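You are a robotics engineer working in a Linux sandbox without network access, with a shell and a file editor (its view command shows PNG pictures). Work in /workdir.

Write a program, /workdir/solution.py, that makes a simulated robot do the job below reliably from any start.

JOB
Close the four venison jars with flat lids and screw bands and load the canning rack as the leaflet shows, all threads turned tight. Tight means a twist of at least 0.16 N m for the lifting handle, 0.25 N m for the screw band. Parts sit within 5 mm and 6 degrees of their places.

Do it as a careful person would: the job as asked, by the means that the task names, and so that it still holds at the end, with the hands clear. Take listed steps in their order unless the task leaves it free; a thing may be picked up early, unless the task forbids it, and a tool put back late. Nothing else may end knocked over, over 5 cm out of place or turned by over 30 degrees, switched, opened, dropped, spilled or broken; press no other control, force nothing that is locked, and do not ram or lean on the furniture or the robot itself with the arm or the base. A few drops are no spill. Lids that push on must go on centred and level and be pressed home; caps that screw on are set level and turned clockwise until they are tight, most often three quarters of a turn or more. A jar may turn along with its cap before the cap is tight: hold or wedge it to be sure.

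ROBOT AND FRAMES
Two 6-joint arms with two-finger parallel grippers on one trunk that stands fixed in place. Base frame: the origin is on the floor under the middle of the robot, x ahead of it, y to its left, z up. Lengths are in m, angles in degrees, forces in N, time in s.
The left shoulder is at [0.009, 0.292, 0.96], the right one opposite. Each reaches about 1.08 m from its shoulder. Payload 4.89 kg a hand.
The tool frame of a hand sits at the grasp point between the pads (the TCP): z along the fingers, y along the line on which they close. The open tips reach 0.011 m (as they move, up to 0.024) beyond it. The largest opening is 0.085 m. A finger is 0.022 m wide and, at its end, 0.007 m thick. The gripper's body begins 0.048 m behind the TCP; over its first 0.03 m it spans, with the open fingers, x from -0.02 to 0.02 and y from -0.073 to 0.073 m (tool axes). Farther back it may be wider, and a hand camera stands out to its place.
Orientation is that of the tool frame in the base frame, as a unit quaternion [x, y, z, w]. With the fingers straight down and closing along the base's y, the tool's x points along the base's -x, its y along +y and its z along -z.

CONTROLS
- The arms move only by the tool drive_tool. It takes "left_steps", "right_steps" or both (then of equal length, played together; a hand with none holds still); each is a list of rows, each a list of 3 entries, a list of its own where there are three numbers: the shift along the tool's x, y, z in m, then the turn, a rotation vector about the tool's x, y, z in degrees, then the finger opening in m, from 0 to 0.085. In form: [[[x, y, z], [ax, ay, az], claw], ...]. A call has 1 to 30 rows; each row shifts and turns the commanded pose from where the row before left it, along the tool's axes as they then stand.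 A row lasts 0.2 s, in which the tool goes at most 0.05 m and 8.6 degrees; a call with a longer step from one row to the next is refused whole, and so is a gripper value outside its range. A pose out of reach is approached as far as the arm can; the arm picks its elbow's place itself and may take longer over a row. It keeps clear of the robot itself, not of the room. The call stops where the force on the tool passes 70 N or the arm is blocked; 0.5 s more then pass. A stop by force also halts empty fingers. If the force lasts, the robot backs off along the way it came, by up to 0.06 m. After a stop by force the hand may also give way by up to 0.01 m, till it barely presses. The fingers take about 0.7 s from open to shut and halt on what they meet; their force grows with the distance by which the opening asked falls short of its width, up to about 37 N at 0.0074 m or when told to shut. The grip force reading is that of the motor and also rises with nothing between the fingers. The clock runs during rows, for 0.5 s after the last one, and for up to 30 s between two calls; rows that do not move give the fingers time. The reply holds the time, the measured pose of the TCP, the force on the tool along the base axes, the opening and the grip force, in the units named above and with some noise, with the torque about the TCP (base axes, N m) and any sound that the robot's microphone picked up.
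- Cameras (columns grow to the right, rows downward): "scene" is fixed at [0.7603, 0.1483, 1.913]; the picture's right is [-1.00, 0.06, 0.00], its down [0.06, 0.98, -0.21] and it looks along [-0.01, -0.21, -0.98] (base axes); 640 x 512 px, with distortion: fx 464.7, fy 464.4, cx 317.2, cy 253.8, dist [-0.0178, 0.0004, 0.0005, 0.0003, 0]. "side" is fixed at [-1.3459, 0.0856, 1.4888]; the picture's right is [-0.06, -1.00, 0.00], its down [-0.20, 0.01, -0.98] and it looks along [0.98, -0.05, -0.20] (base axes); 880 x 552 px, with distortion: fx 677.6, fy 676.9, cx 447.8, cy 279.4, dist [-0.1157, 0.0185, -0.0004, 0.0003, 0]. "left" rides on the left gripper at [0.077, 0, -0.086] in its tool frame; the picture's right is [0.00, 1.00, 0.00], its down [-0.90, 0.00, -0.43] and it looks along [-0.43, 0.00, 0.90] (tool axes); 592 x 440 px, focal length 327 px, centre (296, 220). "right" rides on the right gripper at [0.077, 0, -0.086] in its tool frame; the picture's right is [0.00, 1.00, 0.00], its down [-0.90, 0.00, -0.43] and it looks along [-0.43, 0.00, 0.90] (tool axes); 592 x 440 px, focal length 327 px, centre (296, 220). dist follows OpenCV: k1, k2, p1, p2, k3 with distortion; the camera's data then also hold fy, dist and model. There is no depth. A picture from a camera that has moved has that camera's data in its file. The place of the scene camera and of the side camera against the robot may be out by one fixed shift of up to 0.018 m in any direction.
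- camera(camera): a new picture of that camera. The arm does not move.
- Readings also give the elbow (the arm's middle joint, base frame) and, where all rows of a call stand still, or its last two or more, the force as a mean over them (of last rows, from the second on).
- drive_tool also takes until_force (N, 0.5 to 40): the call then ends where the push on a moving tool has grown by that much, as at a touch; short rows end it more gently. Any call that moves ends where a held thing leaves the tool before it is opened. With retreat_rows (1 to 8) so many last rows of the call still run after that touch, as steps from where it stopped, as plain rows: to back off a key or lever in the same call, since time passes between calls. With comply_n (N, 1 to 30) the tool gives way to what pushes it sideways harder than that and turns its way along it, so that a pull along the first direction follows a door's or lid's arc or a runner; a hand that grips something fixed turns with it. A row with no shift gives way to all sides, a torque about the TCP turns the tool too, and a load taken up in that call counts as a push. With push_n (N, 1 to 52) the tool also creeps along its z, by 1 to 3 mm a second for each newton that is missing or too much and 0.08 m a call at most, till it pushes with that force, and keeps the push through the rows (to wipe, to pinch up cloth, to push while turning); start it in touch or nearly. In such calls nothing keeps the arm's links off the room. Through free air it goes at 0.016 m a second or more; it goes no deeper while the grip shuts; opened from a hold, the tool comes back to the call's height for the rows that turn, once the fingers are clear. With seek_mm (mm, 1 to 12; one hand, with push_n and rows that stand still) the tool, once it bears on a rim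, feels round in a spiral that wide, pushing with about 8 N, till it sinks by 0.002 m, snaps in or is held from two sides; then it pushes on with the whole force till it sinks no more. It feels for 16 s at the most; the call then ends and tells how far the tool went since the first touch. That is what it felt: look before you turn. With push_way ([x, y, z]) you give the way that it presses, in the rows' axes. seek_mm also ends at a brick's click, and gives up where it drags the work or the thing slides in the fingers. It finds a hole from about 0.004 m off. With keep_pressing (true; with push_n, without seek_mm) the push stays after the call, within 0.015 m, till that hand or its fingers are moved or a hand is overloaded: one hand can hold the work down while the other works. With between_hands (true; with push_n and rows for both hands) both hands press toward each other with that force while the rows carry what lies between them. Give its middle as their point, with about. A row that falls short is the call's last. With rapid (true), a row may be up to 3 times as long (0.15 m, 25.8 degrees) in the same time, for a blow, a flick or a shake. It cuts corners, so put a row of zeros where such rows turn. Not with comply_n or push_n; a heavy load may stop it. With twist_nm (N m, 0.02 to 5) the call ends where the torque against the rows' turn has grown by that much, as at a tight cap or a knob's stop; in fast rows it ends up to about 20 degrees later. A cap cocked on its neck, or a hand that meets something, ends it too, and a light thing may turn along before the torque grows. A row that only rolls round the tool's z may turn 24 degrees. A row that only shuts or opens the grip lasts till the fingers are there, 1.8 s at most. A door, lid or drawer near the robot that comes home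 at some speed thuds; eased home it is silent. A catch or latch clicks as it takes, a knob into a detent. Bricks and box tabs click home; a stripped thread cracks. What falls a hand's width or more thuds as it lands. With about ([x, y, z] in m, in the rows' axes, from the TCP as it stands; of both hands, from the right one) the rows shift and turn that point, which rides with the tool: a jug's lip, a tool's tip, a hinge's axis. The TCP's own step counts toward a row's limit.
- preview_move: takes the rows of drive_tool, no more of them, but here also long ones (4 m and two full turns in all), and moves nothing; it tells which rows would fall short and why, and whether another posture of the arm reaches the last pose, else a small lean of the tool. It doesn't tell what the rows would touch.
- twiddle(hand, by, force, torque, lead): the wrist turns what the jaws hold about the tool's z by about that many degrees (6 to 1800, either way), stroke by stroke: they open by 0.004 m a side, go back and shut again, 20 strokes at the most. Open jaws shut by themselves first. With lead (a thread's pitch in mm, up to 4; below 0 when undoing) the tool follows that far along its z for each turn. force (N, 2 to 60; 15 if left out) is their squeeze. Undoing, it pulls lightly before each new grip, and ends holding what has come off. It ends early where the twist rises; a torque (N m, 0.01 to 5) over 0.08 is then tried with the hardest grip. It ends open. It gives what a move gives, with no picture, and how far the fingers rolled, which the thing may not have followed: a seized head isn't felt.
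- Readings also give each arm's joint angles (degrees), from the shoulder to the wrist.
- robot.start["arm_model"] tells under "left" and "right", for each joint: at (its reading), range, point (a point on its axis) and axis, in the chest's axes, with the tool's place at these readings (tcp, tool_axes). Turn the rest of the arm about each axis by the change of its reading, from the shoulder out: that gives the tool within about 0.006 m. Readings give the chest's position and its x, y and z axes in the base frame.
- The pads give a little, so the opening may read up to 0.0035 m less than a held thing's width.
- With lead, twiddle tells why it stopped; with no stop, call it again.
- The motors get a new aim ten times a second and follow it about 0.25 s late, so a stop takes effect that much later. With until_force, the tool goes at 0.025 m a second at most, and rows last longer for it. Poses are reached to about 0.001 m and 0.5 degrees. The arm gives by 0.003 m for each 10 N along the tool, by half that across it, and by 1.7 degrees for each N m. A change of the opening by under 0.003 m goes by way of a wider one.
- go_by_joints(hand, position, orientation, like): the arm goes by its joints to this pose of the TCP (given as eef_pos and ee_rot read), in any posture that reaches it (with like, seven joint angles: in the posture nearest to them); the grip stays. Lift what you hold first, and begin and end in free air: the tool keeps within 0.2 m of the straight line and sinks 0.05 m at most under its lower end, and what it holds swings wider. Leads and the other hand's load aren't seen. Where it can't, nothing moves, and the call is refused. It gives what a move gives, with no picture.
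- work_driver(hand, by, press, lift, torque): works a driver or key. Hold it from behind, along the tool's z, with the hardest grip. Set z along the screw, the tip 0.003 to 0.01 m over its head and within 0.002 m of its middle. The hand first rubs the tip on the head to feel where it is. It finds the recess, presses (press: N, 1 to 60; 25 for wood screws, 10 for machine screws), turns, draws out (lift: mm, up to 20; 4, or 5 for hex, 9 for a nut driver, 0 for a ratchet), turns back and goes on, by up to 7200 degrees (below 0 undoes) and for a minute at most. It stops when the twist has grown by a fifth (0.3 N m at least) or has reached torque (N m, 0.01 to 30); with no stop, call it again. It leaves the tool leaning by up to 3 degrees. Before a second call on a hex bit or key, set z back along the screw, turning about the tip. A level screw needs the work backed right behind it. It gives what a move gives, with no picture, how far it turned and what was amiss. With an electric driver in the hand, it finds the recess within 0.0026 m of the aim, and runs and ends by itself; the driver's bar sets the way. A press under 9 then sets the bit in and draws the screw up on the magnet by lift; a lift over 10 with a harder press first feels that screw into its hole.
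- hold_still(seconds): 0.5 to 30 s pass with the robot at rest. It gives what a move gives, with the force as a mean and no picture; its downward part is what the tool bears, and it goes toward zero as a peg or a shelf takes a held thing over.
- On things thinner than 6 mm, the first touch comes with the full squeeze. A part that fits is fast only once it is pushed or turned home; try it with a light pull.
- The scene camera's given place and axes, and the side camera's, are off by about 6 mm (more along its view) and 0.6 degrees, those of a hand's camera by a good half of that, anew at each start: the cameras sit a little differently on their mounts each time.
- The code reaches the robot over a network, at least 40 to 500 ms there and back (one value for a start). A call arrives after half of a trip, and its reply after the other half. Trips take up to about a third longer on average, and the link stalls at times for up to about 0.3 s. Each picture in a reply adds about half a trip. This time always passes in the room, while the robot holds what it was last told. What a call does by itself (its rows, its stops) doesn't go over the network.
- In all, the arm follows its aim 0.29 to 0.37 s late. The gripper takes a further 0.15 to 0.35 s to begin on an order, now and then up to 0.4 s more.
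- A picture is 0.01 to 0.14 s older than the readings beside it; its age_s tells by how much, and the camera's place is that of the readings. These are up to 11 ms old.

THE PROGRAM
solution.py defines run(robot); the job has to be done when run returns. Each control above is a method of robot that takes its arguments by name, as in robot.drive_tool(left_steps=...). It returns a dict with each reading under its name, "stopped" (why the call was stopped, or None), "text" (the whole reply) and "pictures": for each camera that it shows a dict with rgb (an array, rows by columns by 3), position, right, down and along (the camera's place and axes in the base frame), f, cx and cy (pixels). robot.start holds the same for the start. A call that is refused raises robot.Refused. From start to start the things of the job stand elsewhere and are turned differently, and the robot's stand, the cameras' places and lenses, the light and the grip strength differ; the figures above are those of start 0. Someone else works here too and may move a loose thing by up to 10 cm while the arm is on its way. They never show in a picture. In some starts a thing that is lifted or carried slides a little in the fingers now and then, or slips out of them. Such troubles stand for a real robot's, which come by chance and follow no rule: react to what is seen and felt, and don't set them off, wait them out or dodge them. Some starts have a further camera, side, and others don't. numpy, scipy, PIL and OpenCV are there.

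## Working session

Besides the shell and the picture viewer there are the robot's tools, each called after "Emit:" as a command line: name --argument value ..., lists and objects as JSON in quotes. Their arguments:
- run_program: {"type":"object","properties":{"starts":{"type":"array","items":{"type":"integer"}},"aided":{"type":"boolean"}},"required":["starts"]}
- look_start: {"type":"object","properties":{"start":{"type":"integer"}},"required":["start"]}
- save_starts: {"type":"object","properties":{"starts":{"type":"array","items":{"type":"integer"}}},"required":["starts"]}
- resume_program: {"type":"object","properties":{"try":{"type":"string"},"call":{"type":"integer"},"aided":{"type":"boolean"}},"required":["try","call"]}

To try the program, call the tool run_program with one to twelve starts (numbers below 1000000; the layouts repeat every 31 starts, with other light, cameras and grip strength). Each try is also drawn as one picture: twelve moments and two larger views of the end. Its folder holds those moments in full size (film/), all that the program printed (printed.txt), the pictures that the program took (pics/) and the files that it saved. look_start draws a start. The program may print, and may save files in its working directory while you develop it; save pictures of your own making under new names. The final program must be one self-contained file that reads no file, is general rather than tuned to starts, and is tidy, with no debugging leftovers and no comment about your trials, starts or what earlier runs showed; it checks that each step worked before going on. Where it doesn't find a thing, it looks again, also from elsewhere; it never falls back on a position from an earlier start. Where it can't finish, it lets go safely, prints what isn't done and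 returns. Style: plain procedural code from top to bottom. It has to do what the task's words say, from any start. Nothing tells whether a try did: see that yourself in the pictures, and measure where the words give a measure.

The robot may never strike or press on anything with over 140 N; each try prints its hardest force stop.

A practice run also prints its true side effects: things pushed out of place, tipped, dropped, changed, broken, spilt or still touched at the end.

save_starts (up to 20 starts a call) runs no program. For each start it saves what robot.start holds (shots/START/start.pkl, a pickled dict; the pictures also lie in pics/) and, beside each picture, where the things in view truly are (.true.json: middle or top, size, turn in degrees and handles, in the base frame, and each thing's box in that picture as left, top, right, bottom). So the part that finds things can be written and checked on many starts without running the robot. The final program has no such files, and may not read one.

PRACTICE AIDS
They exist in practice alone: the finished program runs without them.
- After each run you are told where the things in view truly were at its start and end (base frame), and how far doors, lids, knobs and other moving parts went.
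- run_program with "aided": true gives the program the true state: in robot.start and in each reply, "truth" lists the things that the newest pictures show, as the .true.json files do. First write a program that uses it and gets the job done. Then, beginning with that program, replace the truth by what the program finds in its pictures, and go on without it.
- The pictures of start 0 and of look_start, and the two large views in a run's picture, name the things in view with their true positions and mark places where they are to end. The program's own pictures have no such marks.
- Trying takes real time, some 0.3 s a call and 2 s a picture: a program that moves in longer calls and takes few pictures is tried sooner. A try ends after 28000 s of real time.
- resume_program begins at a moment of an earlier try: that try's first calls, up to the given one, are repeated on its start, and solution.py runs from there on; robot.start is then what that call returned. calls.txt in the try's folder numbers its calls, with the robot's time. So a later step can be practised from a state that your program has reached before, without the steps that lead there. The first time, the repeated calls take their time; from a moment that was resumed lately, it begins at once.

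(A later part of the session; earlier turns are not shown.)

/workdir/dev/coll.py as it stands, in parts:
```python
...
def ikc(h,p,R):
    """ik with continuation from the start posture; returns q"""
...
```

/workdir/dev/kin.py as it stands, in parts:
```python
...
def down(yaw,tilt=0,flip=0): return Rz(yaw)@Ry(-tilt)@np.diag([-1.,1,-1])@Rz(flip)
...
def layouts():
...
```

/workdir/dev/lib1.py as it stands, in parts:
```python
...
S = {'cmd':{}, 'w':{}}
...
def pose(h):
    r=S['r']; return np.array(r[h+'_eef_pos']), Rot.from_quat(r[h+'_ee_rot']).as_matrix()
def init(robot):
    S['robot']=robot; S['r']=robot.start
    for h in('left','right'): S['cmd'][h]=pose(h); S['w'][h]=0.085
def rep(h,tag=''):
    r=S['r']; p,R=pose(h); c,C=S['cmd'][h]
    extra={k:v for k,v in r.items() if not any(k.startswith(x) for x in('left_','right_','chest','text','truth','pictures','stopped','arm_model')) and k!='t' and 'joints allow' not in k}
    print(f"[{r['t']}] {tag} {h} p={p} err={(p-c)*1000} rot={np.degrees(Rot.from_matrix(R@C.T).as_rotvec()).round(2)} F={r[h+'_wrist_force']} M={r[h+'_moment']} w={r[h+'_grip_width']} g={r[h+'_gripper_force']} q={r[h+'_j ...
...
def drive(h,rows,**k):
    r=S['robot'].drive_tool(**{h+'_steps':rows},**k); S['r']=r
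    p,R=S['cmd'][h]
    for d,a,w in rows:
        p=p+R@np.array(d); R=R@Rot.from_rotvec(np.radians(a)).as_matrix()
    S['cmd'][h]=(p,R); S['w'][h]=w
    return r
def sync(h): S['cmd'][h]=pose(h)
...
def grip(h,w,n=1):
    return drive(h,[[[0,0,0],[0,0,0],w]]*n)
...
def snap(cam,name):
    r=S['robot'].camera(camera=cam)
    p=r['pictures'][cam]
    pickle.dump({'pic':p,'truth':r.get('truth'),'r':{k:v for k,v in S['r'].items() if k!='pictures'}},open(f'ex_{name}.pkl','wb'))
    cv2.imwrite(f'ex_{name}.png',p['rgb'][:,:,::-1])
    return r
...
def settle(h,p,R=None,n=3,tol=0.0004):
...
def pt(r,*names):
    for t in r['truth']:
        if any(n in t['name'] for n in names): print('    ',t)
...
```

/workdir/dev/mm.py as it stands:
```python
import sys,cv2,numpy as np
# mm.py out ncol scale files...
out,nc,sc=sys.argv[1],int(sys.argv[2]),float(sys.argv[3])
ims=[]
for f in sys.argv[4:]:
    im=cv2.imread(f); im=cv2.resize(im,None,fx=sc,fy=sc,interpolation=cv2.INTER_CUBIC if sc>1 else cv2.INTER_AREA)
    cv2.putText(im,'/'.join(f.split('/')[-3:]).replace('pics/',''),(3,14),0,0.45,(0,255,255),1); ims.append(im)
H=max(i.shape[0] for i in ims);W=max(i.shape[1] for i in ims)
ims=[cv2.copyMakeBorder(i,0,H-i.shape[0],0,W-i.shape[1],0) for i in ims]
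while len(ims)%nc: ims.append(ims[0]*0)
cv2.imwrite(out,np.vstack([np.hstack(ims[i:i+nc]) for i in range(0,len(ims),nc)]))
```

```bash
cd /workdir; cat runs/017_start0/printed.txt | sed "s/ q=.*stop=/ /; s/err=.*F=/F=/; s/'size.*'yaw/'yaw/" | grep -v settled| cut -c1-220
```

```text
     {'name': 'canning rack', 'centre': [0.657, -0.008, 0.938], 'yaw': -45.0, 'tilt': 0, 'foot_top_z': [0.914, 0.963]}
     {'name': 'lifting handle', 'centre': [0.657, -0.008, 1.013], 'yaw': -137.0, 'tilt': 0, 'foot_top_z': [0.953, 1.073]}
[219.4]  left p=[0.6463 0.0035 1.0736] F=[-2.1, 3.2, -0.2] M=[-0.05, -0.05, -0.01] w=0.056 g=36.4 stopped in row 17 (left hand): the force on the tool changed by as much as was asked; the commanded pose now lies on the r
     {'name': 'canning rack', 'centre': [0.657, -0.008, 0.938], 'yaw': -45.0, 'tilt': 0, 'foot_top_z': [0.914, 0.963]}
     {'name': 'lifting handle', 'centre': [0.657, -0.008, 1.013], 'yaw': -137.0, 'tilt': 0, 'foot_top_z': [0.953, 1.073]}
     {'name': 'canning rack', 'centre': [0.657, -0.008, 0.938], 'yaw': -45.0, 'tilt': 0, 'foot_top_z': [0.914, 0.963]}
     {'name': 'lifting handle', 'centre': [0.657, -0.008, 1.013], 'yaw': -137.0, 'tilt': 0, 'foot_top_z': [0.953, 1.073]}
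[227.6]  left p=[ 0.6574 -0.0091  1.1603] F=[-0.2, -0.1, 0.1] M=[-0.01, -0.03, -0.03] w=0.045 g=0.1 None {}
     {'name': 'canning rack', 'centre': [0.657, -0.008, 0.938], 'yaw': -45.0, 'tilt': 0, 'foot_top_z': [0.914, 0.963]}
     {'name': 'lifting handle', 'centre': [0.657, -0.008, 1.013], 'yaw': -137.0, 'tilt': 0, 'foot_top_z': [0.953, 1.073]}
[233.6] down left p=[ 0.6575 -0.0064  1.0775] F=[-0.6, -0.9, 0.6] M=[0.01, -0.01, 0.03] w=0.045 g=0.1 None {}
[235.1] grip left p=[ 0.6578 -0.0067  1.0777] F=[1.3, -1.4, -0.1] M=[0.0, -0.03, -0.03] w=0.0181 g=37.2 None {}
[238.3] turn left p=[ 0.6583 -0.0081  1.0775] F=[0.8, -3.3, 6.7] M=[0.04, 0.03, 0.05] w=0.0181 g=36.2 None {}
     {'name': 'canning rack', 'centre': [0.657, -0.008, 0.938], 'yaw': -45.0, 'tilt': 0, 'foot_top_z': [0.914, 0.963]}
     {'name': 'lifting handle', 'centre': [0.657, -0.008, 1.013], 'yaw': 163.0, 'tilt': 0, 'foot_top_z': [0.953, 1.073]}
[241.6] turn left p=[ 0.6573 -0.009   1.0774] F=[-1.9, -8.2, 6.1] M=[-0.01, 0.08, 0.03] w=0.0181 g=36.7 None {}
     {'name': 'canning rack', 'centre': [0.657, -0.008, 0.938], 'yaw': -45.0, 'tilt': 0, 'foot_top_z': [0.914, 0.963]}
     {'name': 'lifting handle', 'centre': [0.657, -0.008, 1.012], 'yaw': 103.0, 'tilt': 0, 'foot_top_z': [0.952, 1.072]}
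[244.9] turn left p=[ 0.6561 -0.0087  1.0771] F=[-6.1, -3.5, 6.3] M=[-0.22, 0.02, 0.07] w=0.0181 g=36.7 None {}
     {'name': 'canning rack', 'centre': [0.657, -0.008, 0.938], 'yaw': -45.0, 'tilt': 0, 'foot_top_z': [0.914, 0.963]}
     {'name': 'lifting handle', 'centre': [0.657, -0.008, 1.012], 'yaw': 43.0, 'tilt': 0, 'foot_top_z': [0.952, 1.072]}
[251.6] regrip left p=[ 0.6579 -0.0067  1.0749] F=[0.7, -0.4, 1.1] M=[0.0, 0.0, -0.03] w=0.018 g=36.8 None {}
[254.8] turn left p=[ 0.6585 -0.0081  1.0746] F=[2.7, -4.3, 7.4] M=[0.07, -0.12, 0.04] w=0.018 g=36.8 None {}
     {'name': 'canning rack', 'centre': [0.657, -0.008, 0.938], 'yaw': -45.0, 'tilt': 0, 'foot_top_z': [0.914, 0.963]}
     {'name': 'lifting handle', 'centre': [0.657, -0.008, 1.012], 'yaw': -17.0, 'tilt': 0, 'foot_top_z': [0.952, 1.072]}
[258.1] turn left p=[ 0.6572 -0.0094  1.0744] F=[1.1, -8.2, 5.3] M=[-0.19, 0.08, 0.06] w=0.018 g=36.4 None {}
     {'name': 'canning rack', 'centre': [0.657, -0.008, 0.938], 'yaw': -45.0, 'tilt': 0, 'foot_top_z': [0.914, 0.963]}
     {'name': 'lifting handle', 'centre': [0.657, -0.008, 1.012], 'yaw': -77.0, 'tilt': 0, 'foot_top_z': [0.952, 1.072]}
[261.4] turn left p=[ 0.6557 -0.0088  1.0743] F=[-6.5, -3.3, 7.2] M=[-0.2, 0.02, -0.01] w=0.018 g=36.8 None {}
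     {'name': 'canning rack', 'centre': [0.657, -0.008, 0.938], 'yaw': -45.0, 'tilt': 0, 'foot_top_z': [0.914, 0.963]}
     {'name': 'lifting handle', 'centre': [0.657, -0.008, 1.012], 'yaw': -137.0, 'tilt': 0, 'foot_top_z': [0.952, 1.072]}
[268.1] regrip left p=[ 0.658  -0.0066  1.0716] F=[0.8, -1.3, 0.3] M=[-0.06, -0.04, 0.02] w=0.018 g=36.6 None {}
[271.2] turn left p=[ 0.6585 -0.0081  1.0714] F=[0.4, -3.8, 5.4] M=[0.04, 0.08, 0.05] w=0.018 g=36.5 None {}
     {'name': 'canning rack', 'centre': [0.657, -0.008, 0.938], 'yaw': -45.0, 'tilt': 0, 'foot_top_z': [0.914, 0.963]}
     {'name': 'lifting handle', 'centre': [0.657, -0.008, 1.011], 'yaw': 163.0, 'tilt': 0, 'foot_top_z': [0.951, 1.071]}
[274.6] turn left p=[ 0.6573 -0.0089  1.0711] F=[-1.0, -8.1, 6.0] M=[0.04, 0.07, 0.02] w=0.018 g=36.2 None {}
     {'name': 'canning rack', 'centre': [0.657, -0.008, 0.938], 'yaw': -45.0, 'tilt': 0, 'foot_top_z': [0.914, 0.963]}
     {'name': 'lifting handle', 'centre': [0.657, -0.008, 1.011], 'yaw': 103.0, 'tilt': 0, 'foot_top_z': [0.951, 1.071]}
[277.8] turn left p=[ 0.6561 -0.0085  1.0709] F=[-6.0, -5.2, 6.0] M=[0.23, -0.19, 0.01] w=0.018 g=36.7 None {}
     {'name': 'canning rack', 'centre': [0.657, -0.008, 0.938], 'yaw': -45.0, 'tilt': 0, 'foot_top_z': [0.914, 0.963]}
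     {'name': 'lifting handle', 'centre': [0.657, -0.008, 1.011], 'yaw': 43.0, 'tilt': 0, 'foot_top_z': [0.951, 1.071]}
[284.6] regrip left p=[ 0.6584 -0.006   1.0672] F=[-0.7, 0.3, 0.8] M=[0.02, 0.0, 0.07] w=0.0179 g=36.5 None {}
[287.7] turn left p=[ 0.6589 -0.008   1.0673] F=[2.5, -3.3, 5.4] M=[0.05, -0.16, 0.06] w=0.0176 g=36.8 None {}
     {'name': 'canning rack', 'centre': [0.657, -0.008, 0.938], 'yaw': -45.0, 'tilt': 0, 'foot_top_z': [0.914, 0.963]}
     {'name': 'lifting handle', 'centre': [0.657, -0.008, 1.011], 'yaw': -17.0, 'tilt': 0, 'foot_top_z': [0.951, 1.071]}
[291.1] turn left p=[ 0.6574 -0.0096  1.0669] F=[0.3, -7.5, 7.8] M=[-0.13, 0.09, 0.01] w=0.0176 g=36.9 None {}
     {'name': 'canning rack', 'centre': [0.657, -0.008, 0.938], 'yaw': -45.0, 'tilt': 0, 'foot_top_z': [0.914, 0.963]}
     {'name': 'lifting handle', 'centre': [0.657, -0.007, 1.011], 'yaw': -77.0, 'tilt': 0, 'foot_top_z': [0.951, 1.071]}
[294.4] turn left p=[ 0.6556 -0.0089  1.0668] F=[-6.1, -5.7, 5.8] M=[-0.16, 0.05, 0.04] w=0.0176 g=36.8 None {}
     {'name': 'canning rack', 'centre': [0.657, -0.007, 0.938], 'yaw': -45.0, 'tilt': 0, 'foot_top_z': [0.914, 0.963]}
     {'name': 'lifting handle', 'centre': [0.657, -0.007, 1.01], 'yaw': -137.0, 'tilt': 0, 'foot_top_z': [0.95, 1.07]}
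[301.1] regrip left p=[ 0.6579 -0.0066  1.0633] F=[-1.1, 2.0, -0.7] M=[0.04, 0.05, 0.03] w=0.0177 g=36.9 None {}
[302.6] turn left p=[ 0.6579 -0.0066  1.0633] F=[-0.6, 0.7, 15.7] M=[0.06, 0.16, 0.02] w=0.0177 g=36.9 None {}
     {'name': 'canning rack', 'centre': [0.657, -0.007, 0.938], 'yaw': -45.0, 'tilt': 0, 'foot_top_z': [0.914, 0.963]}
     {'name': 'lifting handle', 'centre': [0.657, -0.007, 1.01], 'yaw': -140.0, 'tilt': 0, 'foot_top_z': [0.95, 1.07]}
[304.4] turn left p=[ 0.6579 -0.0067  1.0633] F=[-0.4, 0.4, 16.4] M=[0.1, 0.2, 0.02] w=0.0177 g=36.2 None {}
     {'name': 'canning rack', 'centre': [0.657, -0.007, 0.938], 'yaw': -45.0, 'tilt': 0, 'foot_top_z': [0.914, 0.963]}
     {'name': 'lifting handle', 'centre': [0.657, -0.007, 1.01], 'yaw': -143.0, 'tilt': 0, 'foot_top_z': [0.95, 1.07]}
[306.1] turn left p=[ 0.6579 -0.0067  1.0633] F=[-0.7, 0.4, 16.0] M=[0.1, 0.19, 0.03] w=0.0177 g=36.4 None {}
     {'name': 'canning rack', 'centre': [0.657, -0.007, 0.938], 'yaw': -45.0, 'tilt': 0, 'foot_top_z': [0.914, 0.963]}
     {'name': 'lifting handle', 'centre': [0.657, -0.007, 1.01], 'yaw': -146.0, 'tilt': 0, 'foot_top_z': [0.95, 1.07]}
[307.8] turn left p=[ 0.658  -0.0067  1.0633] F=[-0.7, 0.1, 13.6] M=[0.1, 0.18, 0.03] w=0.0177 g=36.4 None {}
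     {'name': 'canning rack', 'centre': [0.657, -0.007, 0.938], 'yaw': -45.0, 'tilt': 0, 'foot_top_z': [0.914, 0.963]}
     {'name': 'lifting handle', 'centre': [0.657, -0.007, 1.01], 'yaw': -148.0, 'tilt': 0, 'foot_top_z': [0.95, 1.07]}
[309.5] turn left p=[ 0.658  -0.0068  1.0632] F=[-1.0, 0.4, 13.5] M=[0.08, 0.2, 0.07] w=0.0177 g=36.8 None {}
     {'name': 'canning rack', 'centre': [0.657, -0.007, 0.938], 'yaw': -45.0, 'tilt': 0, 'foot_top_z': [0.914, 0.963]}
     {'name': 'lifting handle', 'centre': [0.657, -0.007, 1.01], 'yaw': -152.0, 'tilt': 0, 'foot_top_z': [0.95, 1.07]}
[311.2] turn left p=[ 0.658  -0.0069  1.0632] F=[-0.2, 0.9, 17.5] M=[0.1, 0.21, 0.05] w=0.0177 g=36.3 None {}
     {'name': 'canning rack', 'centre': [0.657, -0.007, 0.938], 'yaw': -45.0, 'tilt': 0, 'foot_top_z': [0.914, 0.963]}
     {'name': 'lifting handle', 'centre': [0.657, -0.007, 1.01], 'yaw': -155.0, 'tilt': 0, 'foot_top_z': [0.95, 1.07]}
```

```bash
cd /workdir; tail -1 runs/017_start0/calls.txt; cat dev/lib1.py > solution.py; cat >> solution.py <<'E'
def run(robot):
    init(robot)
    h='left'; S['w'][h]=0.0
    k=np.array([0.657,-0.0075,1.073])
    grip(h,0.075); sync(h); settle(h,k); drive(h,[[[0,0,0],[0,0,18],0.075]]*9); grip(h,0); rep(h)
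    for s in range(9):
        sync(h); grip(h,0.075); drive(h,[[[0,0,0],[0,0,-20],0.075]]*9); sync(h); settle(h,k); grip(h,0); rep(h,'regrip'); p0=pose(h)[0]
        r=drive(h,[[[0,0,0],[0,0,7.5],0]]*24,push_n=6,twist_nm=0.12); rep(h,'turn'); r2=snap(h,'e'); pt(r2,'handle','rack')
        if r['stopped']: break
        k[:2]=(p0+pose(h)[0])[:2]/2; k[2]-=0.0006
    sync(h)
    for i in range(10):
        r=drive(h,[[[0,0,0],[0,0,0.5],0]]*4,push_n=20); rep(h,'turn'); r2=snap(h,'e'); pt(r2,'handle','rack'); print([l for l in r['text'].split('\n') if 'sound' in l or 'hear' in l])
E
```

```text
229 311.3 s camera
```

Emit:
resume_program --try "017_start0" --call 229 --aided true

```text
start 0: the program ran to its end; ended at 374 s after 45 calls; force stops 0; side effects: jar handle is still touched; picture: runs/018_start0/film.png
truly, at the start (base frame, m): canning rack middle [0.657, -0.008, 0.938], turned -45.0 degrees; venison jar middle [0.461, 0.066, 0.96], turned -23.0 degrees; flat lid middle [0.928, -0.121, 0.932], turned -46.0 degrees; venison jar middle [0.559, 0.138, 0.96], turned 38.0 degrees; flat lid middle [0.987, -0.184, 0.932], turned -46.0 degrees; venison jar middle [0.477, 0.196, 0.96], turned 92.0 degrees; flat lid middle [0.864, -0.182, 0.932], turned -46.0 degrees; venison jar middle [0.647, 0.333, 0.96], turned 147.0 degrees; flat lid middle [0.924, -0.244, 0.932], turned -46.0 degrees; lifting handle middle [0.716, 0.136, 0.923], turned 43.0 degrees; screw band middle [0.728, -0.192, 0.922], turned -57.0 degrees; screw band middle [0.797, -0.249, 0.922], turned 132.0 degrees; screw band middle [0.847, -0.35, 0.922], turned -29.0 degrees; screw band middle [0.793, -0.108, 0.922], turned -28.0 degrees
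truly, at the end (base frame, m): canning rack middle [0.657, -0.007, 0.938], turned -45.0 degrees; venison jar middle [0.657, -0.073, 0.966], turned -23.0 degrees; flat lid middle [0.928, -0.121, 0.932], turned -46.0 degrees; venison jar middle [0.721, -0.008, 0.966], turned 36.0 degrees; flat lid middle [0.987, -0.184, 0.932], turned -46.0 degrees; venison jar middle [0.592, -0.008, 0.966], turned 92.0 degrees; flat lid middle [0.864, -0.182, 0.932], turned -46.0 degrees; venison jar middle [0.658, 0.056, 0.966], turned 147.0 degrees; flat lid middle [0.924, -0.244, 0.932], turned -46.0 degrees; lifting handle middle [0.657, -0.007, 1.009], turned -137.0 degrees; screw band middle [0.728, -0.192, 0.922], turned -57.0 degrees; screw band middle [0.797, -0.249, 0.922], turned 132.0 degrees; screw band middle [0.847, -0.35, 0.922], turned -29.0 degrees; screw band middle [0.793, -0.108, 0.922], turned -28.0 degrees; steel mixing bowl middle [0.863, 0.226, 0.976], turned -45.0 degrees; ribbed draining board middle [0.926, -0.183, 0.922], turned -46.0 degrees
  0.1 -0.2] rot=[-0.24 -0.32  1.59] F=[-0.2, 0.3, 21.2] M=[0.11, 0.26, 0.29] w=0.0181 g=36.7 q=[25.0, 32.4, 0.0, 58.5, 91.4, 89.8, -107.1] stop=None {}
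     {'name': 'canning rack', 'centre': [0.657, -0.007, 0.938], 'size': [0.208, 0.208, 0.049], 'yaw': -45.0, 'tilt': 0, 'foot_top_z': [0.914, 0.963]}
     {'name': 'lifting handle', 'centre': [0.657, -0.007, 1.009], 'size': [0.056, 0.018, 0.12], 'yaw': -132.0, 'tilt': 0, 'foot_top_z': [0.949, 1.069]}
[]
[368.4] turn left p=[ 0.6568 -0.0075  1.0717] err=[-0.1  0.1 -0.2] rot=[-0.14 -0.27  1.74] F=[0.2, 0.1, 19.1] M=[0.11, 0.22, 0.3] w=0.0181 g=37.1 q=[25.0, 32.5, 0.0, 58.4, 91.3, 89.8, -108.9] stop=None {}
     {'name': 'canning rack', 'centre': [0.657, -0.007, 0.938], 'size': [0.208, 0.208, 0.049], 'yaw': -45.0, 'tilt': 0, 'foot_top_z': [0.914, 0.963]}
     {'name': 'lifting handle', 'centre': [0.657, -0.007, 1.009], 'size': [0.056, 0.018, 0.12], 'yaw': -134.0, 'tilt': 0, 'foot_top_z': [0.949, 1.069]}
[]
[370.1] turn left p=[ 0.6568 -0.0075  1.0716] err=[-0.1  0.1 -0.3] rot=[-0.19 -0.16  1.48] F=[0.0, 0.1, 21.2] M=[0.12, 0.25, 0.33] w=0.0181 g=36.9 q=[25.0, 32.4, 0.0, 58.5, 91.4, 89.8, -111.2] stop=None {}
     {'name': 'canning rack', 'centre': [0.657, -0.007, 0.938], 'size': [0.208, 0.208, 0.049], 'yaw': -45.0, 'tilt': 0, 'foot_top_z': [0.914, 0.963]}
     {'name': 'lifting handle', 'centre': [0.657, -0.007, 1.009], 'size': [0.056, 0.018, 0.12], 'yaw': -136.0, 'tilt': 0, 'foot_top_z': [0.949, 1.069]}
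[]
[371.8] turn left p=[ 0.6568 -0.0074  1.0716] err=[-0.1  0.2 -0.3] rot=[-0.37 -0.34  2.  ] F=[0.0, 0.0, 19.8] M=[0.1, 0.22, 0.61] w=0.0181 g=37.1 q=[25.0, 32.3, 0.0, 58.6, 91.6, 89.7, -112.7] stop=None {}
     {'name': 'canning rack', 'centre': [0.657, -0.007, 0.938], 'size': [0.208, 0.208, 0.049], 'yaw': -45.0, 'tilt': 0, 'foot_top_z': [0.914, 0.963]}
     {'name': 'lifting handle', 'centre': [0.657, -0.007, 1.009], 'size': [0.056, 0.018, 0.12], 'yaw': -137.0, 'tilt': 0, 'foot_top_z': [0.949, 1.069]}
[]
[373.6] turn left p=[ 0.6568 -0.0075  1.0715] err=[-0.1  0.1 -0.4] rot=[-0.27 -0.29  3.06] F=[-0.6, 0.3, 19.8] M=[0.05, 0.16, 1.03] w=0.0184 g=36.7 q=[25.0, 32.4, 0.0, 58.5, 91.5, 89.8, -113.6] stop=None {}
     {'name': 'canning rack', 'centre': [0.657, -0.007, 0.938], 'size': [0.208, 0.208, 0.049], 'yaw': -45.0, 'tilt': 0, 'foot_top_z': [0.914, 0.963]}
     {'name': 'lifting handle', 'centre': [0.657, -0.007, 1.009], 'size': [0.056, 0.018, 0.12], 'yaw': -137.0, 'tilt': 0, 'foot_top_z': [0.949, 1.069]}
[]
```

```bash
cd /workdir; cat runs/018_start0/printed.txt | sed "s/ q=.*stop=/ /; s/err=.*F=/F=/; s/'size.*'yaw/'yaw/" | grep -v settled| cut -c1-220
```

```text
[322.6]  left p=[ 0.6571 -0.0076  1.0726] F=[-1.9, 1.8, 1.3] M=[0.03, 0.04, 0.01] w=0.0177 g=36.6 None {}
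[333.9] regrip left p=[ 0.6575 -0.0069  1.0725] F=[-1.0, 0.3, -0.1] M=[0.0, 0.0, 0.0] w=0.018 g=37.0 None {}
[339.5] turn left p=[ 0.6563 -0.008   1.0719] F=[-3.7, -0.9, 5.7] M=[0.04, 0.08, 0.04] w=0.018 g=36.5 None {}
     {'name': 'canning rack', 'centre': [0.657, -0.007, 0.938], 'yaw': -45.0, 'tilt': 0, 'foot_top_z': [0.914, 0.963]}
     {'name': 'lifting handle', 'centre': [0.657, -0.007, 1.01], 'yaw': 43.0, 'tilt': 0, 'foot_top_z': [0.95, 1.07]}
[351.0] regrip left p=[ 0.6571 -0.0075  1.0722] F=[-1.9, 1.4, 0.4] M=[-0.02, 0.03, 0.03] w=0.0181 g=37.2 None {}
[356.4] turn left p=[ 0.6569 -0.0076  1.0719] F=[0.0, 0.2, 1.1] M=[-0.02, 0.03, -0.18] w=0.0181 g=37.3 stopped in row 24 (left hand): the torque grew by the amount asked; the commanded pose is now the measured one {}
     {'name': 'canning rack', 'centre': [0.657, -0.007, 0.938], 'yaw': -45.0, 'tilt': 0, 'foot_top_z': [0.914, 0.963]}
     {'name': 'lifting handle', 'centre': [0.657, -0.008, 1.009], 'yaw': -121.0, 'tilt': 0, 'foot_top_z': [0.949, 1.069]}
[358.1] turn left p=[ 0.6568 -0.0075  1.0718] F=[-1.2, 0.5, 20.8] M=[0.1, 0.24, 0.19] w=0.0181 g=36.9 None {}
     {'name': 'canning rack', 'centre': [0.657, -0.007, 0.938], 'yaw': -45.0, 'tilt': 0, 'foot_top_z': [0.914, 0.963]}
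     {'name': 'lifting handle', 'centre': [0.657, -0.007, 1.009], 'yaw': -122.0, 'tilt': 0, 'foot_top_z': [0.949, 1.069]}
[]
[359.8] turn left p=[ 0.6568 -0.0075  1.0718] F=[0.4, 0.7, 20.6] M=[0.11, 0.27, 0.2] w=0.0181 g=37.3 None {}
     {'name': 'canning rack', 'centre': [0.657, -0.007, 0.938], 'yaw': -45.0, 'tilt': 0, 'foot_top_z': [0.914, 0.963]}
     {'name': 'lifting handle', 'centre': [0.657, -0.007, 1.009], 'yaw': -124.0, 'tilt': 0, 'foot_top_z': [0.949, 1.069]}
[]
[361.5] turn left p=[ 0.6568 -0.0075  1.0717] F=[-0.6, 0.8, 22.1] M=[0.12, 0.27, 0.23] w=0.0181 g=37.2 None {}
     {'name': 'canning rack', 'centre': [0.657, -0.007, 0.938], 'yaw': -45.0, 'tilt': 0, 'foot_top_z': [0.914, 0.963]}
     {'name': 'lifting handle', 'centre': [0.657, -0.007, 1.009], 'yaw': -126.0, 'tilt': 0, 'foot_top_z': [0.949, 1.069]}
[]
[363.2] turn left p=[ 0.6569 -0.0075  1.0717] F=[-1.4, -0.1, 20.0] M=[0.17, 0.02, 0.25] w=0.0181 g=36.8 None {}
     {'name': 'canning rack', 'centre': [0.657, -0.007, 0.938], 'yaw': -45.0, 'tilt': 0, 'foot_top_z': [0.914, 0.963]}
     {'name': 'lifting handle', 'centre': [0.657, -0.007, 1.009], 'yaw': -128.0, 'tilt': 0, 'foot_top_z': [0.949, 1.069]}
[]
[365.0] turn left p=[ 0.6568 -0.0075  1.0717] F=[-1.4, 0.0, 19.3] M=[0.09, 0.24, 0.28] w=0.0181 g=36.4 None {}
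     {'name': 'canning rack', 'centre': [0.657, -0.007, 0.938], 'yaw': -45.0, 'tilt': 0, 'foot_top_z': [0.914, 0.963]}
     {'name': 'lifting handle', 'centre': [0.657, -0.007, 1.009], 'yaw': -130.0, 'tilt': 0, 'foot_top_z': [0.949, 1.069]}
[]
[366.7] turn left p=[ 0.6568 -0.0075  1.0717] F=[-0.2, 0.3, 21.2] M=[0.11, 0.26, 0.29] w=0.0181 g=36.7 None {}
     {'name': 'canning rack', 'centre': [0.657, -0.007, 0.938], 'yaw': -45.0, 'tilt': 0, 'foot_top_z': [0.914, 0.963]}
     {'name': 'lifting handle', 'centre': [0.657, -0.007, 1.009], 'yaw': -132.0, 'tilt': 0, 'foot_top_z': [0.949, 1.069]}
[]
[368.4] turn left p=[ 0.6568 -0.0075  1.0717] F=[0.2, 0.1, 19.1] M=[0.11, 0.22, 0.3] w=0.0181 g=37.1 None {}
     {'name': 'canning rack', 'centre': [0.657, -0.007, 0.938], 'yaw': -45.0, 'tilt': 0, 'foot_top_z': [0.914, 0.963]}
     {'name': 'lifting handle', 'centre': [0.657, -0.007, 1.009], 'yaw': -134.0, 'tilt': 0, 'foot_top_z': [0.949, 1.069]}
[]
[370.1] turn left p=[ 0.6568 -0.0075  1.0716] F=[0.0, 0.1, 21.2] M=[0.12, 0.25, 0.33] w=0.0181 g=36.9 None {}
     {'name': 'canning rack', 'centre': [0.657, -0.007, 0.938], 'yaw': -45.0, 'tilt': 0, 'foot_top_z': [0.914, 0.963]}
     {'name': 'lifting handle', 'centre': [0.657, -0.007, 1.009], 'yaw': -136.0, 'tilt': 0, 'foot_top_z': [0.949, 1.069]}
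[]
[371.8] turn left p=[ 0.6568 -0.0074  1.0716] F=[0.0, 0.0, 19.8] M=[0.1, 0.22, 0.61] w=0.0181 g=37.1 None {}
     {'name': 'canning rack', 'centre': [0.657, -0.007, 0.938], 'yaw': -45.0, 'tilt': 0, 'foot_top_z': [0.914, 0.963]}
     {'name': 'lifting handle', 'centre': [0.657, -0.007, 1.009], 'yaw': -137.0, 'tilt': 0, 'foot_top_z': [0.949, 1.069]}
[]
[373.6] turn left p=[ 0.6568 -0.0075  1.0715] F=[-0.6, 0.3, 19.8] M=[0.05, 0.16, 1.03] w=0.0184 g=36.7 None {}
     {'name': 'canning rack', 'centre': [0.657, -0.007, 0.938], 'yaw': -45.0, 'tilt': 0, 'foot_top_z': [0.914, 0.963]}
     {'name': 'lifting handle', 'centre': [0.657, -0.007, 1.009], 'yaw': -137.0, 'tilt': 0, 'foot_top_z': [0.949, 1.069]}
[]
```

```bash
cd /workdir/dev; cat > t5.py <<'E'
from kin import *
LL=layouts()
import itertools
def md(A,B): return min(np.linalg.norm(a[:2]-b[:2]) for a in A for b in B if a is not b)
for i,d in enumerate(LL):
    r=d['rack'][0]; bowl=d['bowl'] if 'bowl' in d else [r+np.array([0.21,0.238,0,0])]
    print(i,[len(d[k]) for k in('jar','lid','band')],'jar-jar %.3f jar-bowl %.3f jar-rack %.3f jar-handle %.3f band-band %.3f band-lid %.3f band-rack %.3f lid-rack %.3f lid-lid %.3f'%(md(d['jar'],d['jar']),md(d['jar'],bowl),md(d['jar'],d['rack']),md(d['jar'],d['handle']),md(d['band'],d['band']),md(d['band'],d['lid']),md(d['band'],d['rack']),md(d['lid'],d['rack']),md(d['lid'],d['lid'])),
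      'far lid %.3f'%max(np.linalg.norm(l[:2]-[0.06,-0.42]) for l in d['lid']),'far band %.3f'%max(np.linalg.norm(l[:2]-[0.06,-0.42]) for l in d['band']),'near jar %.3f'%min(np.linalg.norm(l[:2]-[0.06,0.42]) for l in d['jar']),[k for k in d if k not in('jar','lid','band','rack','handle','bowl','board')])
E
python t5.py; python mm.py a.png 4 0.7 $(for i in 2 4 5 8 10 14 17 20 23 28 30 33; do echo ../shots/$i/pics/000_scene.png; done)
```

```text
0 [4, 4, 4] jar-jar 0.100 jar-bowl 0.243 jar-rack 0.176 jar-handle 0.157 band-band 0.089 band-lid 0.095 band-rack 0.169 lid-rack 0.270 lid-lid 0.086 far lid 0.957 far band 0.797 near jar 0.473 []
1 [4, 4, 4] jar-jar 0.112 jar-bowl 0.299 jar-rack 0.207 jar-handle 0.188 band-band 0.087 band-lid 0.100 band-rack 0.173 lid-rack 0.285 lid-lid 0.086 far lid 0.886 far band 0.712 near jar 0.359 []
2 [4, 4, 4] jar-jar 0.112 jar-bowl 0.241 jar-rack 0.181 jar-handle 0.157 band-band 0.086 band-lid 0.117 band-rack 0.187 lid-rack 0.287 lid-lid 0.086 far lid 0.906 far band 0.774 near jar 0.403 []
3 [4, 4, 4] jar-jar 0.105 jar-bowl 0.280 jar-rack 0.172 jar-handle 0.155 band-band 0.109 band-lid 0.124 band-rack 0.172 lid-rack 0.289 lid-lid 0.086 far lid 1.004 far band 0.855 near jar 0.475 []
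4 [4, 4, 4] jar-jar 0.130 jar-bowl 0.211 jar-rack 0.187 jar-handle 0.235 band-band 0.090 band-lid 0.122 band-rack 0.165 lid-rack 0.288 lid-lid 0.085 far lid 1.009 far band 0.822 near jar 0.477 []
5 [4, 4, 4] jar-jar 0.103 jar-bowl 0.219 jar-rack 0.178 jar-handle 0.151 band-band 0.100 band-lid 0.110 band-rack 0.196 lid-rack 0.296 lid-lid 0.086 far lid 0.887 far band 0.765 near jar 0.418 []
6 [4, 4, 4] jar-jar 0.115 jar-bowl 0.258 jar-rack 0.202 jar-handle 0.172 band-band 0.105 band-lid 0.108 band-rack 0.160 lid-rack 0.267 lid-lid 0.086 far lid 0.986 far band 0.831 near jar 0.415 []
7 [4, 4, 4] jar-jar 0.111 jar-bowl 0.247 jar-rack 0.182 jar-handle 0.136 band-band 0.107 band-lid 0.110 band-rack 0.174 lid-rack 0.282 lid-lid 0.086 far lid 0.992 far band 0.841 near jar 0.448 []
8 [4, 4, 4] jar-jar 0.087 jar-bowl 0.275 jar-rack 0.171 jar-handle 0.154 band-band 0.089 band-lid 0.096 band-rack 0.180 lid-rack 0.278 lid-lid 0.086 far lid 0.904 far band 0.785 near jar 0.386 []
9 [4, 4, 4] jar-jar 0.101 jar-bowl 0.305 jar-rack 0.162 jar-handle 0.146 band-band 0.091 band-lid 0.110 band-rack 0.190 lid-rack 0.291 lid-lid 0.086 far lid 0.953 far band 0.835 near jar 0.373 []
10 [4, 4, 4] jar-jar 0.130 jar-bowl 0.207 jar-rack 0.211 jar-handle 0.136 band-band 0.097 band-lid 0.104 band-rack 0.192 lid-rack 0.288 lid-lid 0.086 far lid 0.988 far band 0.882 near jar 0.379 []
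11 [4, 4, 4] jar-jar 0.103 jar-bowl 0.236 jar-rack 0.175 jar-handle 0.162 band-band 0.081 band-lid 0.098 band-rack 0.194 lid-rack 0.282 lid-lid 0.086 far lid 0.980 far band 0.851 near jar 0.444 []
12 [4, 4, 4] jar-jar 0.100 jar-bowl 0.211 jar-rack 0.174 jar-handle 0.146 band-band 0.100 band-lid 0.111 band-rack 0.170 lid-rack 0.279 lid-lid 0.086 far lid 0.994 far band 0.806 near jar 0.480 []
13 [4, 4, 4] jar-jar 0.098 jar-bowl 0.213 jar-rack 0.172 jar-handle 0.154 band-band 0.093 band-lid 0.091 band-rack 0.217 lid-rack 0.294 lid-lid 0.086 far lid 0.971 far band 0.912 near jar 0.453 []
14 [4, 4, 4] jar-jar 0.134 jar-bowl 0.280 jar-rack 0.179 jar-handle 0.136 band-band 0.100 band-lid 0.107 band-rack 0.161 lid-rack 0.272 lid-lid 0.086 far lid 0.973 far band 0.830 near jar 0.375 []
15 [4, 4, 4] jar-jar 0.099 jar-bowl 0.308 jar-rack 0.182 jar-handle 0.157 band-band 0.092 band-lid 0.105 band-rack 0.160 lid-rack 0.264 lid-lid 0.086 far lid 0.945 far band 0.790 near jar 0.417 []
16 [4, 4, 4] jar-jar 0.102 jar-bowl 0.236 jar-rack 0.165 jar-handle 0.175 band-band 0.091 band-lid 0.107 band-rack 0.167 lid-rack 0.270 lid-lid 0.086 far lid 0.965 far band 0.828 near jar 0.447 []
17 [4, 4, 4] jar-jar 0.100 jar-bowl 0.200 jar-rack 0.166 jar-handle 0.185 band-band 0.097 band-lid 0.110 band-rack 0.172 lid-rack 0.292 lid-lid 0.086 far lid 0.915 far band 0.763 near jar 0.466 []
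18 [4, 4, 4] jar-jar 0.107 jar-bowl 0.307 jar-rack 0.204 jar-handle 0.214 band-band 0.088 band-lid 0.107 band-rack 0.158 lid-rack 0.265 lid-lid 0.085 far lid 0.907 far band 0.770 near jar 0.416 []
19 [4, 4, 4] jar-jar 0.112 jar-bowl 0.243 jar-rack 0.184 jar-handle 0.154 band-band 0.106 band-lid 0.116 band-rack 0.168 lid-rack 0.282 lid-lid 0.086 far lid 0.983 far band 0.826 near jar 0.434 []
20 [4, 4, 4] jar-jar 0.121 jar-bowl 0.268 jar-rack 0.178 jar-handle 0.191 band-band 0.088 band-lid 0.118 band-rack 0.178 lid-rack 0.286 lid-lid 0.086 far lid 0.961 far band 0.762 near jar 0.348 []
21 [4, 4, 4] jar-jar 0.117 jar-bowl 0.304 jar-rack 0.175 jar-handle 0.156 band-band 0.100 band-lid 0.102 band-rack 0.169 lid-rack 0.288 lid-lid 0.085 far lid 0.941 far band 0.836 near jar 0.394 []
22 [4, 4, 4] jar-jar 0.132 jar-bowl 0.214 jar-rack 0.173 jar-handle 0.136 band-band 0.101 band-lid 0.110 band-rack 0.178 lid-rack 0.300 lid-lid 0.086 far lid 0.973 far band 0.871 near jar 0.341 []
23 [4, 4, 4] jar-jar 0.090 jar-bowl 0.263 jar-rack 0.163 jar-handle 0.120 band-band 0.088 band-lid 0.106 band-rack 0.165 lid-rack 0.290 lid-lid 0.086 far lid 0.854 far band 0.704 near jar 0.382 []
24 [4, 4, 4] jar-jar 0.102 jar-bowl 0.221 jar-rack 0.165 jar-handle 0.178 band-band 0.089 band-lid 0.102 band-rack 0.159 lid-rack 0.259 lid-lid 0.085 far lid 0.959 far band 0.823 near jar 0.454 []
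25 [4, 4, 4] jar-jar 0.103 jar-bowl 0.249 jar-rack 0.177 jar-handle 0.181 band-band 0.088 band-lid 0.104 band-rack 0.170 lid-rack 0.273 lid-lid 0.085 far lid 0.941 far band 0.788 near jar 0.367 []
26 [4, 4, 4] jar-jar 0.098 jar-bowl 0.346 jar-rack 0.161 jar-handle 0.179 band-band 0.091 band-lid 0.086 band-rack 0.164 lid-rack 0.257 lid-lid 0.086 far lid 0.950 far band 0.801 near jar 0.398 []
27 [4, 4, 4] jar-jar 0.107 jar-bowl 0.201 jar-rack 0.165 jar-handle 0.151 band-band 0.107 band-lid 0.111 band-rack 0.155 lid-rack 0.266 lid-lid 0.086 far lid 0.965 far band 0.817 near jar 0.409 []
28 [4, 4, 4] jar-jar 0.093 jar-bowl 0.346 jar-rack 0.170 jar-handle 0.196 band-band 0.090 band-lid 0.103 band-rack 0.175 lid-rack 0.288 lid-lid 0.086 far lid 0.940 far band 0.802 near jar 0.348 []
29 [4, 4, 4] jar-jar 0.100 jar-bowl 0.246 jar-rack 0.176 jar-handle 0.153 band-band 0.098 band-lid 0.108 band-rack 0.167 lid-rack 0.266 lid-lid 0.086 far lid 0.969 far band 0.824 near jar 0.481 []
30 [4, 4, 4] jar-jar 0.133 jar-bowl 0.256 jar-rack 0.171 jar-handle 0.128 band-band 0.102 band-lid 0.105 band-rack 0.178 lid-rack 0.280 lid-lid 0.086 far lid 0.981 far band 0.837 near jar 0.432 []
```

View /workdir/dev/a.png

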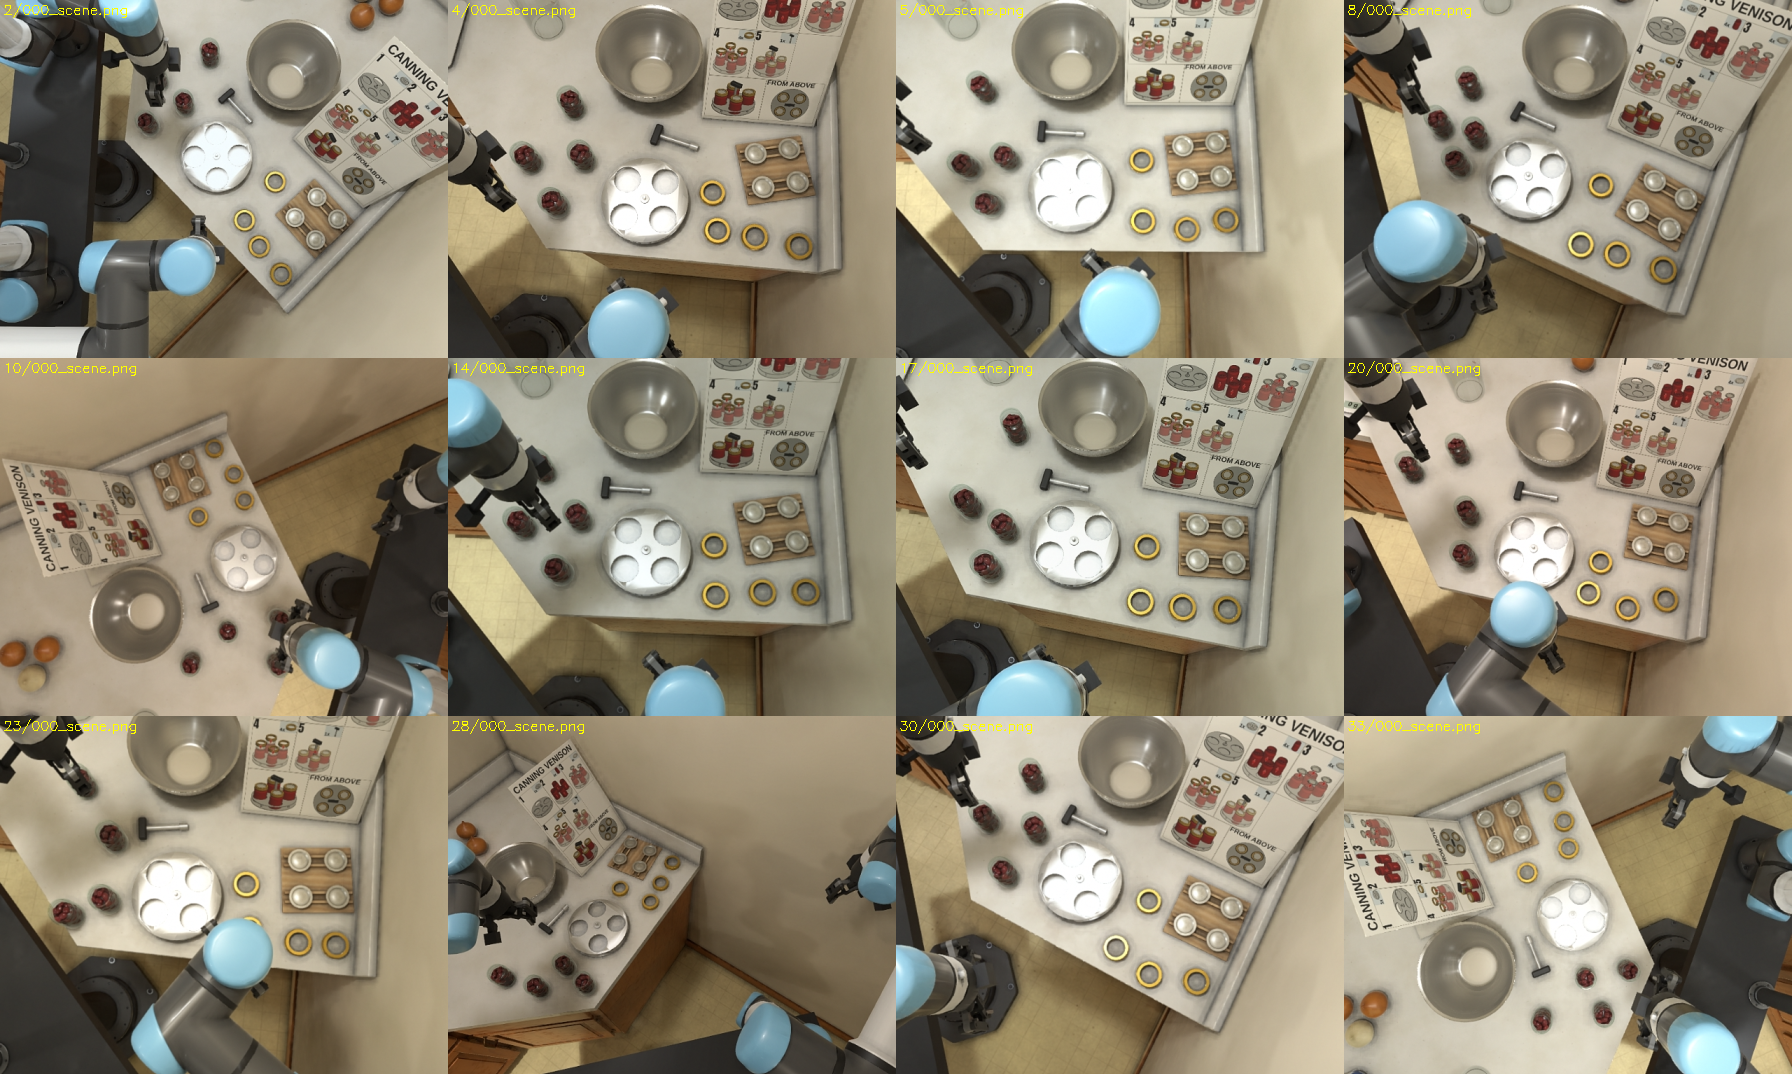

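```bash
cd /workdir/dev; cat > t6.py <<'E'
from coll import *
Ls=layouts()
def Q(p): 
    v=p[:2]-[0.06,-0.42]; return np.degrees(np.arctan2(v[1],v[0])-np.arcsin(0.133/np.linalg.norm(v)))
P=sorted([l for d in Ls for l in d['lid']+d['band']],key=lambda l:-np.linalg.norm(l[:2]-[0.06,-0.42]))
for l in P[:30:2]+P[30::25]:
    s=f'{l[:3]} d={np.linalg.norm(l[:2]-[0.06,-0.42]):.3f} Q={Q(l):.0f}'
    for off in(-20,-30):
      for t in(25,30,35,40):
        e=[]
        for z in(0.952,1.08):
            q=ikc('right',np.r_[l[:2],z],down(Q(l)+off,t,180)); e.append('-' if q is None else '%d'%q[2])
        s+=' %3s/%-3s'%tuple(e)
      s+=' q7=%s |'%(None if q is None else int(q[5]))
    print(s)
E
python t6.py
```

```text
[ 1.026 -0.128  0.932] d=1.009 Q=9   -/-     -/-    19/-    27/-   q7=None |   -/-     -/-     -/-    17/-   q7=None |
[ 1.021 -0.165  0.932] d=0.994 Q=7   -/-    19/-    29/-    35/17  q7=-161 |   -/-     3/-    20/-    28/-   q7=None |
[ 0.985 -0.072  0.932] d=0.988 Q=13   7/-    23/-    32/2    38/22  q7=-161 |   -/-    14/-    24/-    31/5   q7=-151 |
[ 0.991 -0.106  0.932] d=0.983 Q=11  15/-    27/-    34/13   40/25  q7=-161 |   -/-    19/-    28/-    34/14  q7=-151 |
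[ 0.994 -0.122  0.932] d=0.980 Q=10  17/-    28/-    35/15   41/27  q7=-161 |   -/-    21/-    29/-    35/16  q7=-151 |
[0.936 0.004 0.932] d=0.973 Q=18  23/-    32/-    39/21   44/30  q7=-161 |  14/-    26/-    33/6    38/22  q7=-151 |
[ 0.955 -0.047  0.932] d=0.970 Q=15  25/-    34/5    40/23   45/32  q7=-161 |  18/-    28/-    34/12   39/24  q7=-151 |
[ 0.971 -0.095  0.932] d=0.967 Q=12  26/-    35/10   41/25   46/33  q7=-161 |  20/-    29/-    35/14   40/25  q7=-151 |
[ 0.977 -0.121  0.932] d=0.965 Q=10  28/-    36/13   42/27   47/35  q7=-161 |  22/-    30/-    37/17   41/27  q7=-151 |
[ 0.964 -0.092  0.932] d=0.962 Q=12  30/-    37/16   43/28   48/36  q7=-161 |  24/-    32/-    38/19   42/28  q7=-151 |
[ 0.927 -0.008  0.932] d=0.960 Q=17  30/-    38/18   44/29   48/37  q7=-161 |  25/-    33/-    39/21   43/29  q7=-151 |
[ 0.987 -0.184  0.932] d=0.957 Q=6  32/-    39/20   45/31   49/38  q7=-161 |  27/-    34/7    40/23   44/31  q7=-151 |
[ 0.958 -0.1    0.932] d=0.953 Q=12  34/-    41/22   46/32   50/39  q7=-161 |  29/-    36/12   41/25   45/33  q7=-151 |
[ 0.938 -0.057  0.932] d=0.950 Q=14  35/6    42/25   47/34   51/40  q7=-161 |  30/-    37/15   42/27   47/34  q7=-151 |
[ 0.98  -0.204  0.932] d=0.945 Q=5  37/13   44/27   49/36   53/42  q7=-161 |  33/-    39/20   44/29   48/36  q7=-151 |
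[0.889 0.031 0.932] d=0.944 Q=20  38/15   44/28   49/36   53/43  q7=-161 |  33/-    40/20   45/30   49/37  q7=-151 |
[ 0.937 -0.192  0.932] d=0.906 Q=6  51/36   56/44   60/50   64/55  q7=-161 |  48/32   53/39   57/45   60/50  q7=-151 |
[ 0.895 -0.162  0.932] d=0.874 Q=8  61/48   65/54   69/59   72/63  q7=-161 |  58/44   62/50   65/55   68/59  q7=-150 |
[ 0.861 -0.14   0.932] d=0.849 Q=10  67/55   71/61   75/65   78/69  q7=-160 |  65/52   68/57   71/62   74/65  q7=-150 |
[ 0.852 -0.21   0.922] d=0.819 Q=6  74/63   78/68   81/72   84/76  q7=-160 |  72/60   75/65   78/69   80/72  q7=-150 |
[ 0.814 -0.189  0.932] d=0.789 Q=7  81/70   84/74   87/78   90/82  q7=-160 |  78/67   82/71   84/75   87/78  q7=-150 |
[ 0.783 -0.188  0.922] d=0.759 Q=8  87/76   90/80   93/84   95/87  q7=-160 |  84/74   87/77   90/81   92/84  q7=-149 |
[ 0.713 -0.12   0.922] d=0.719 Q=14  94/84   97/88  100/91  103/95  q7=-160 |  92/82   95/85   97/88  100/91  q7=-149 |
[ 0.709 -0.196  0.922] d=0.687 Q=8 100/90  103/93  106/97  108/100 q7=-159 |  98/87  101/91  103/94  105/97  q7=-149 |
```

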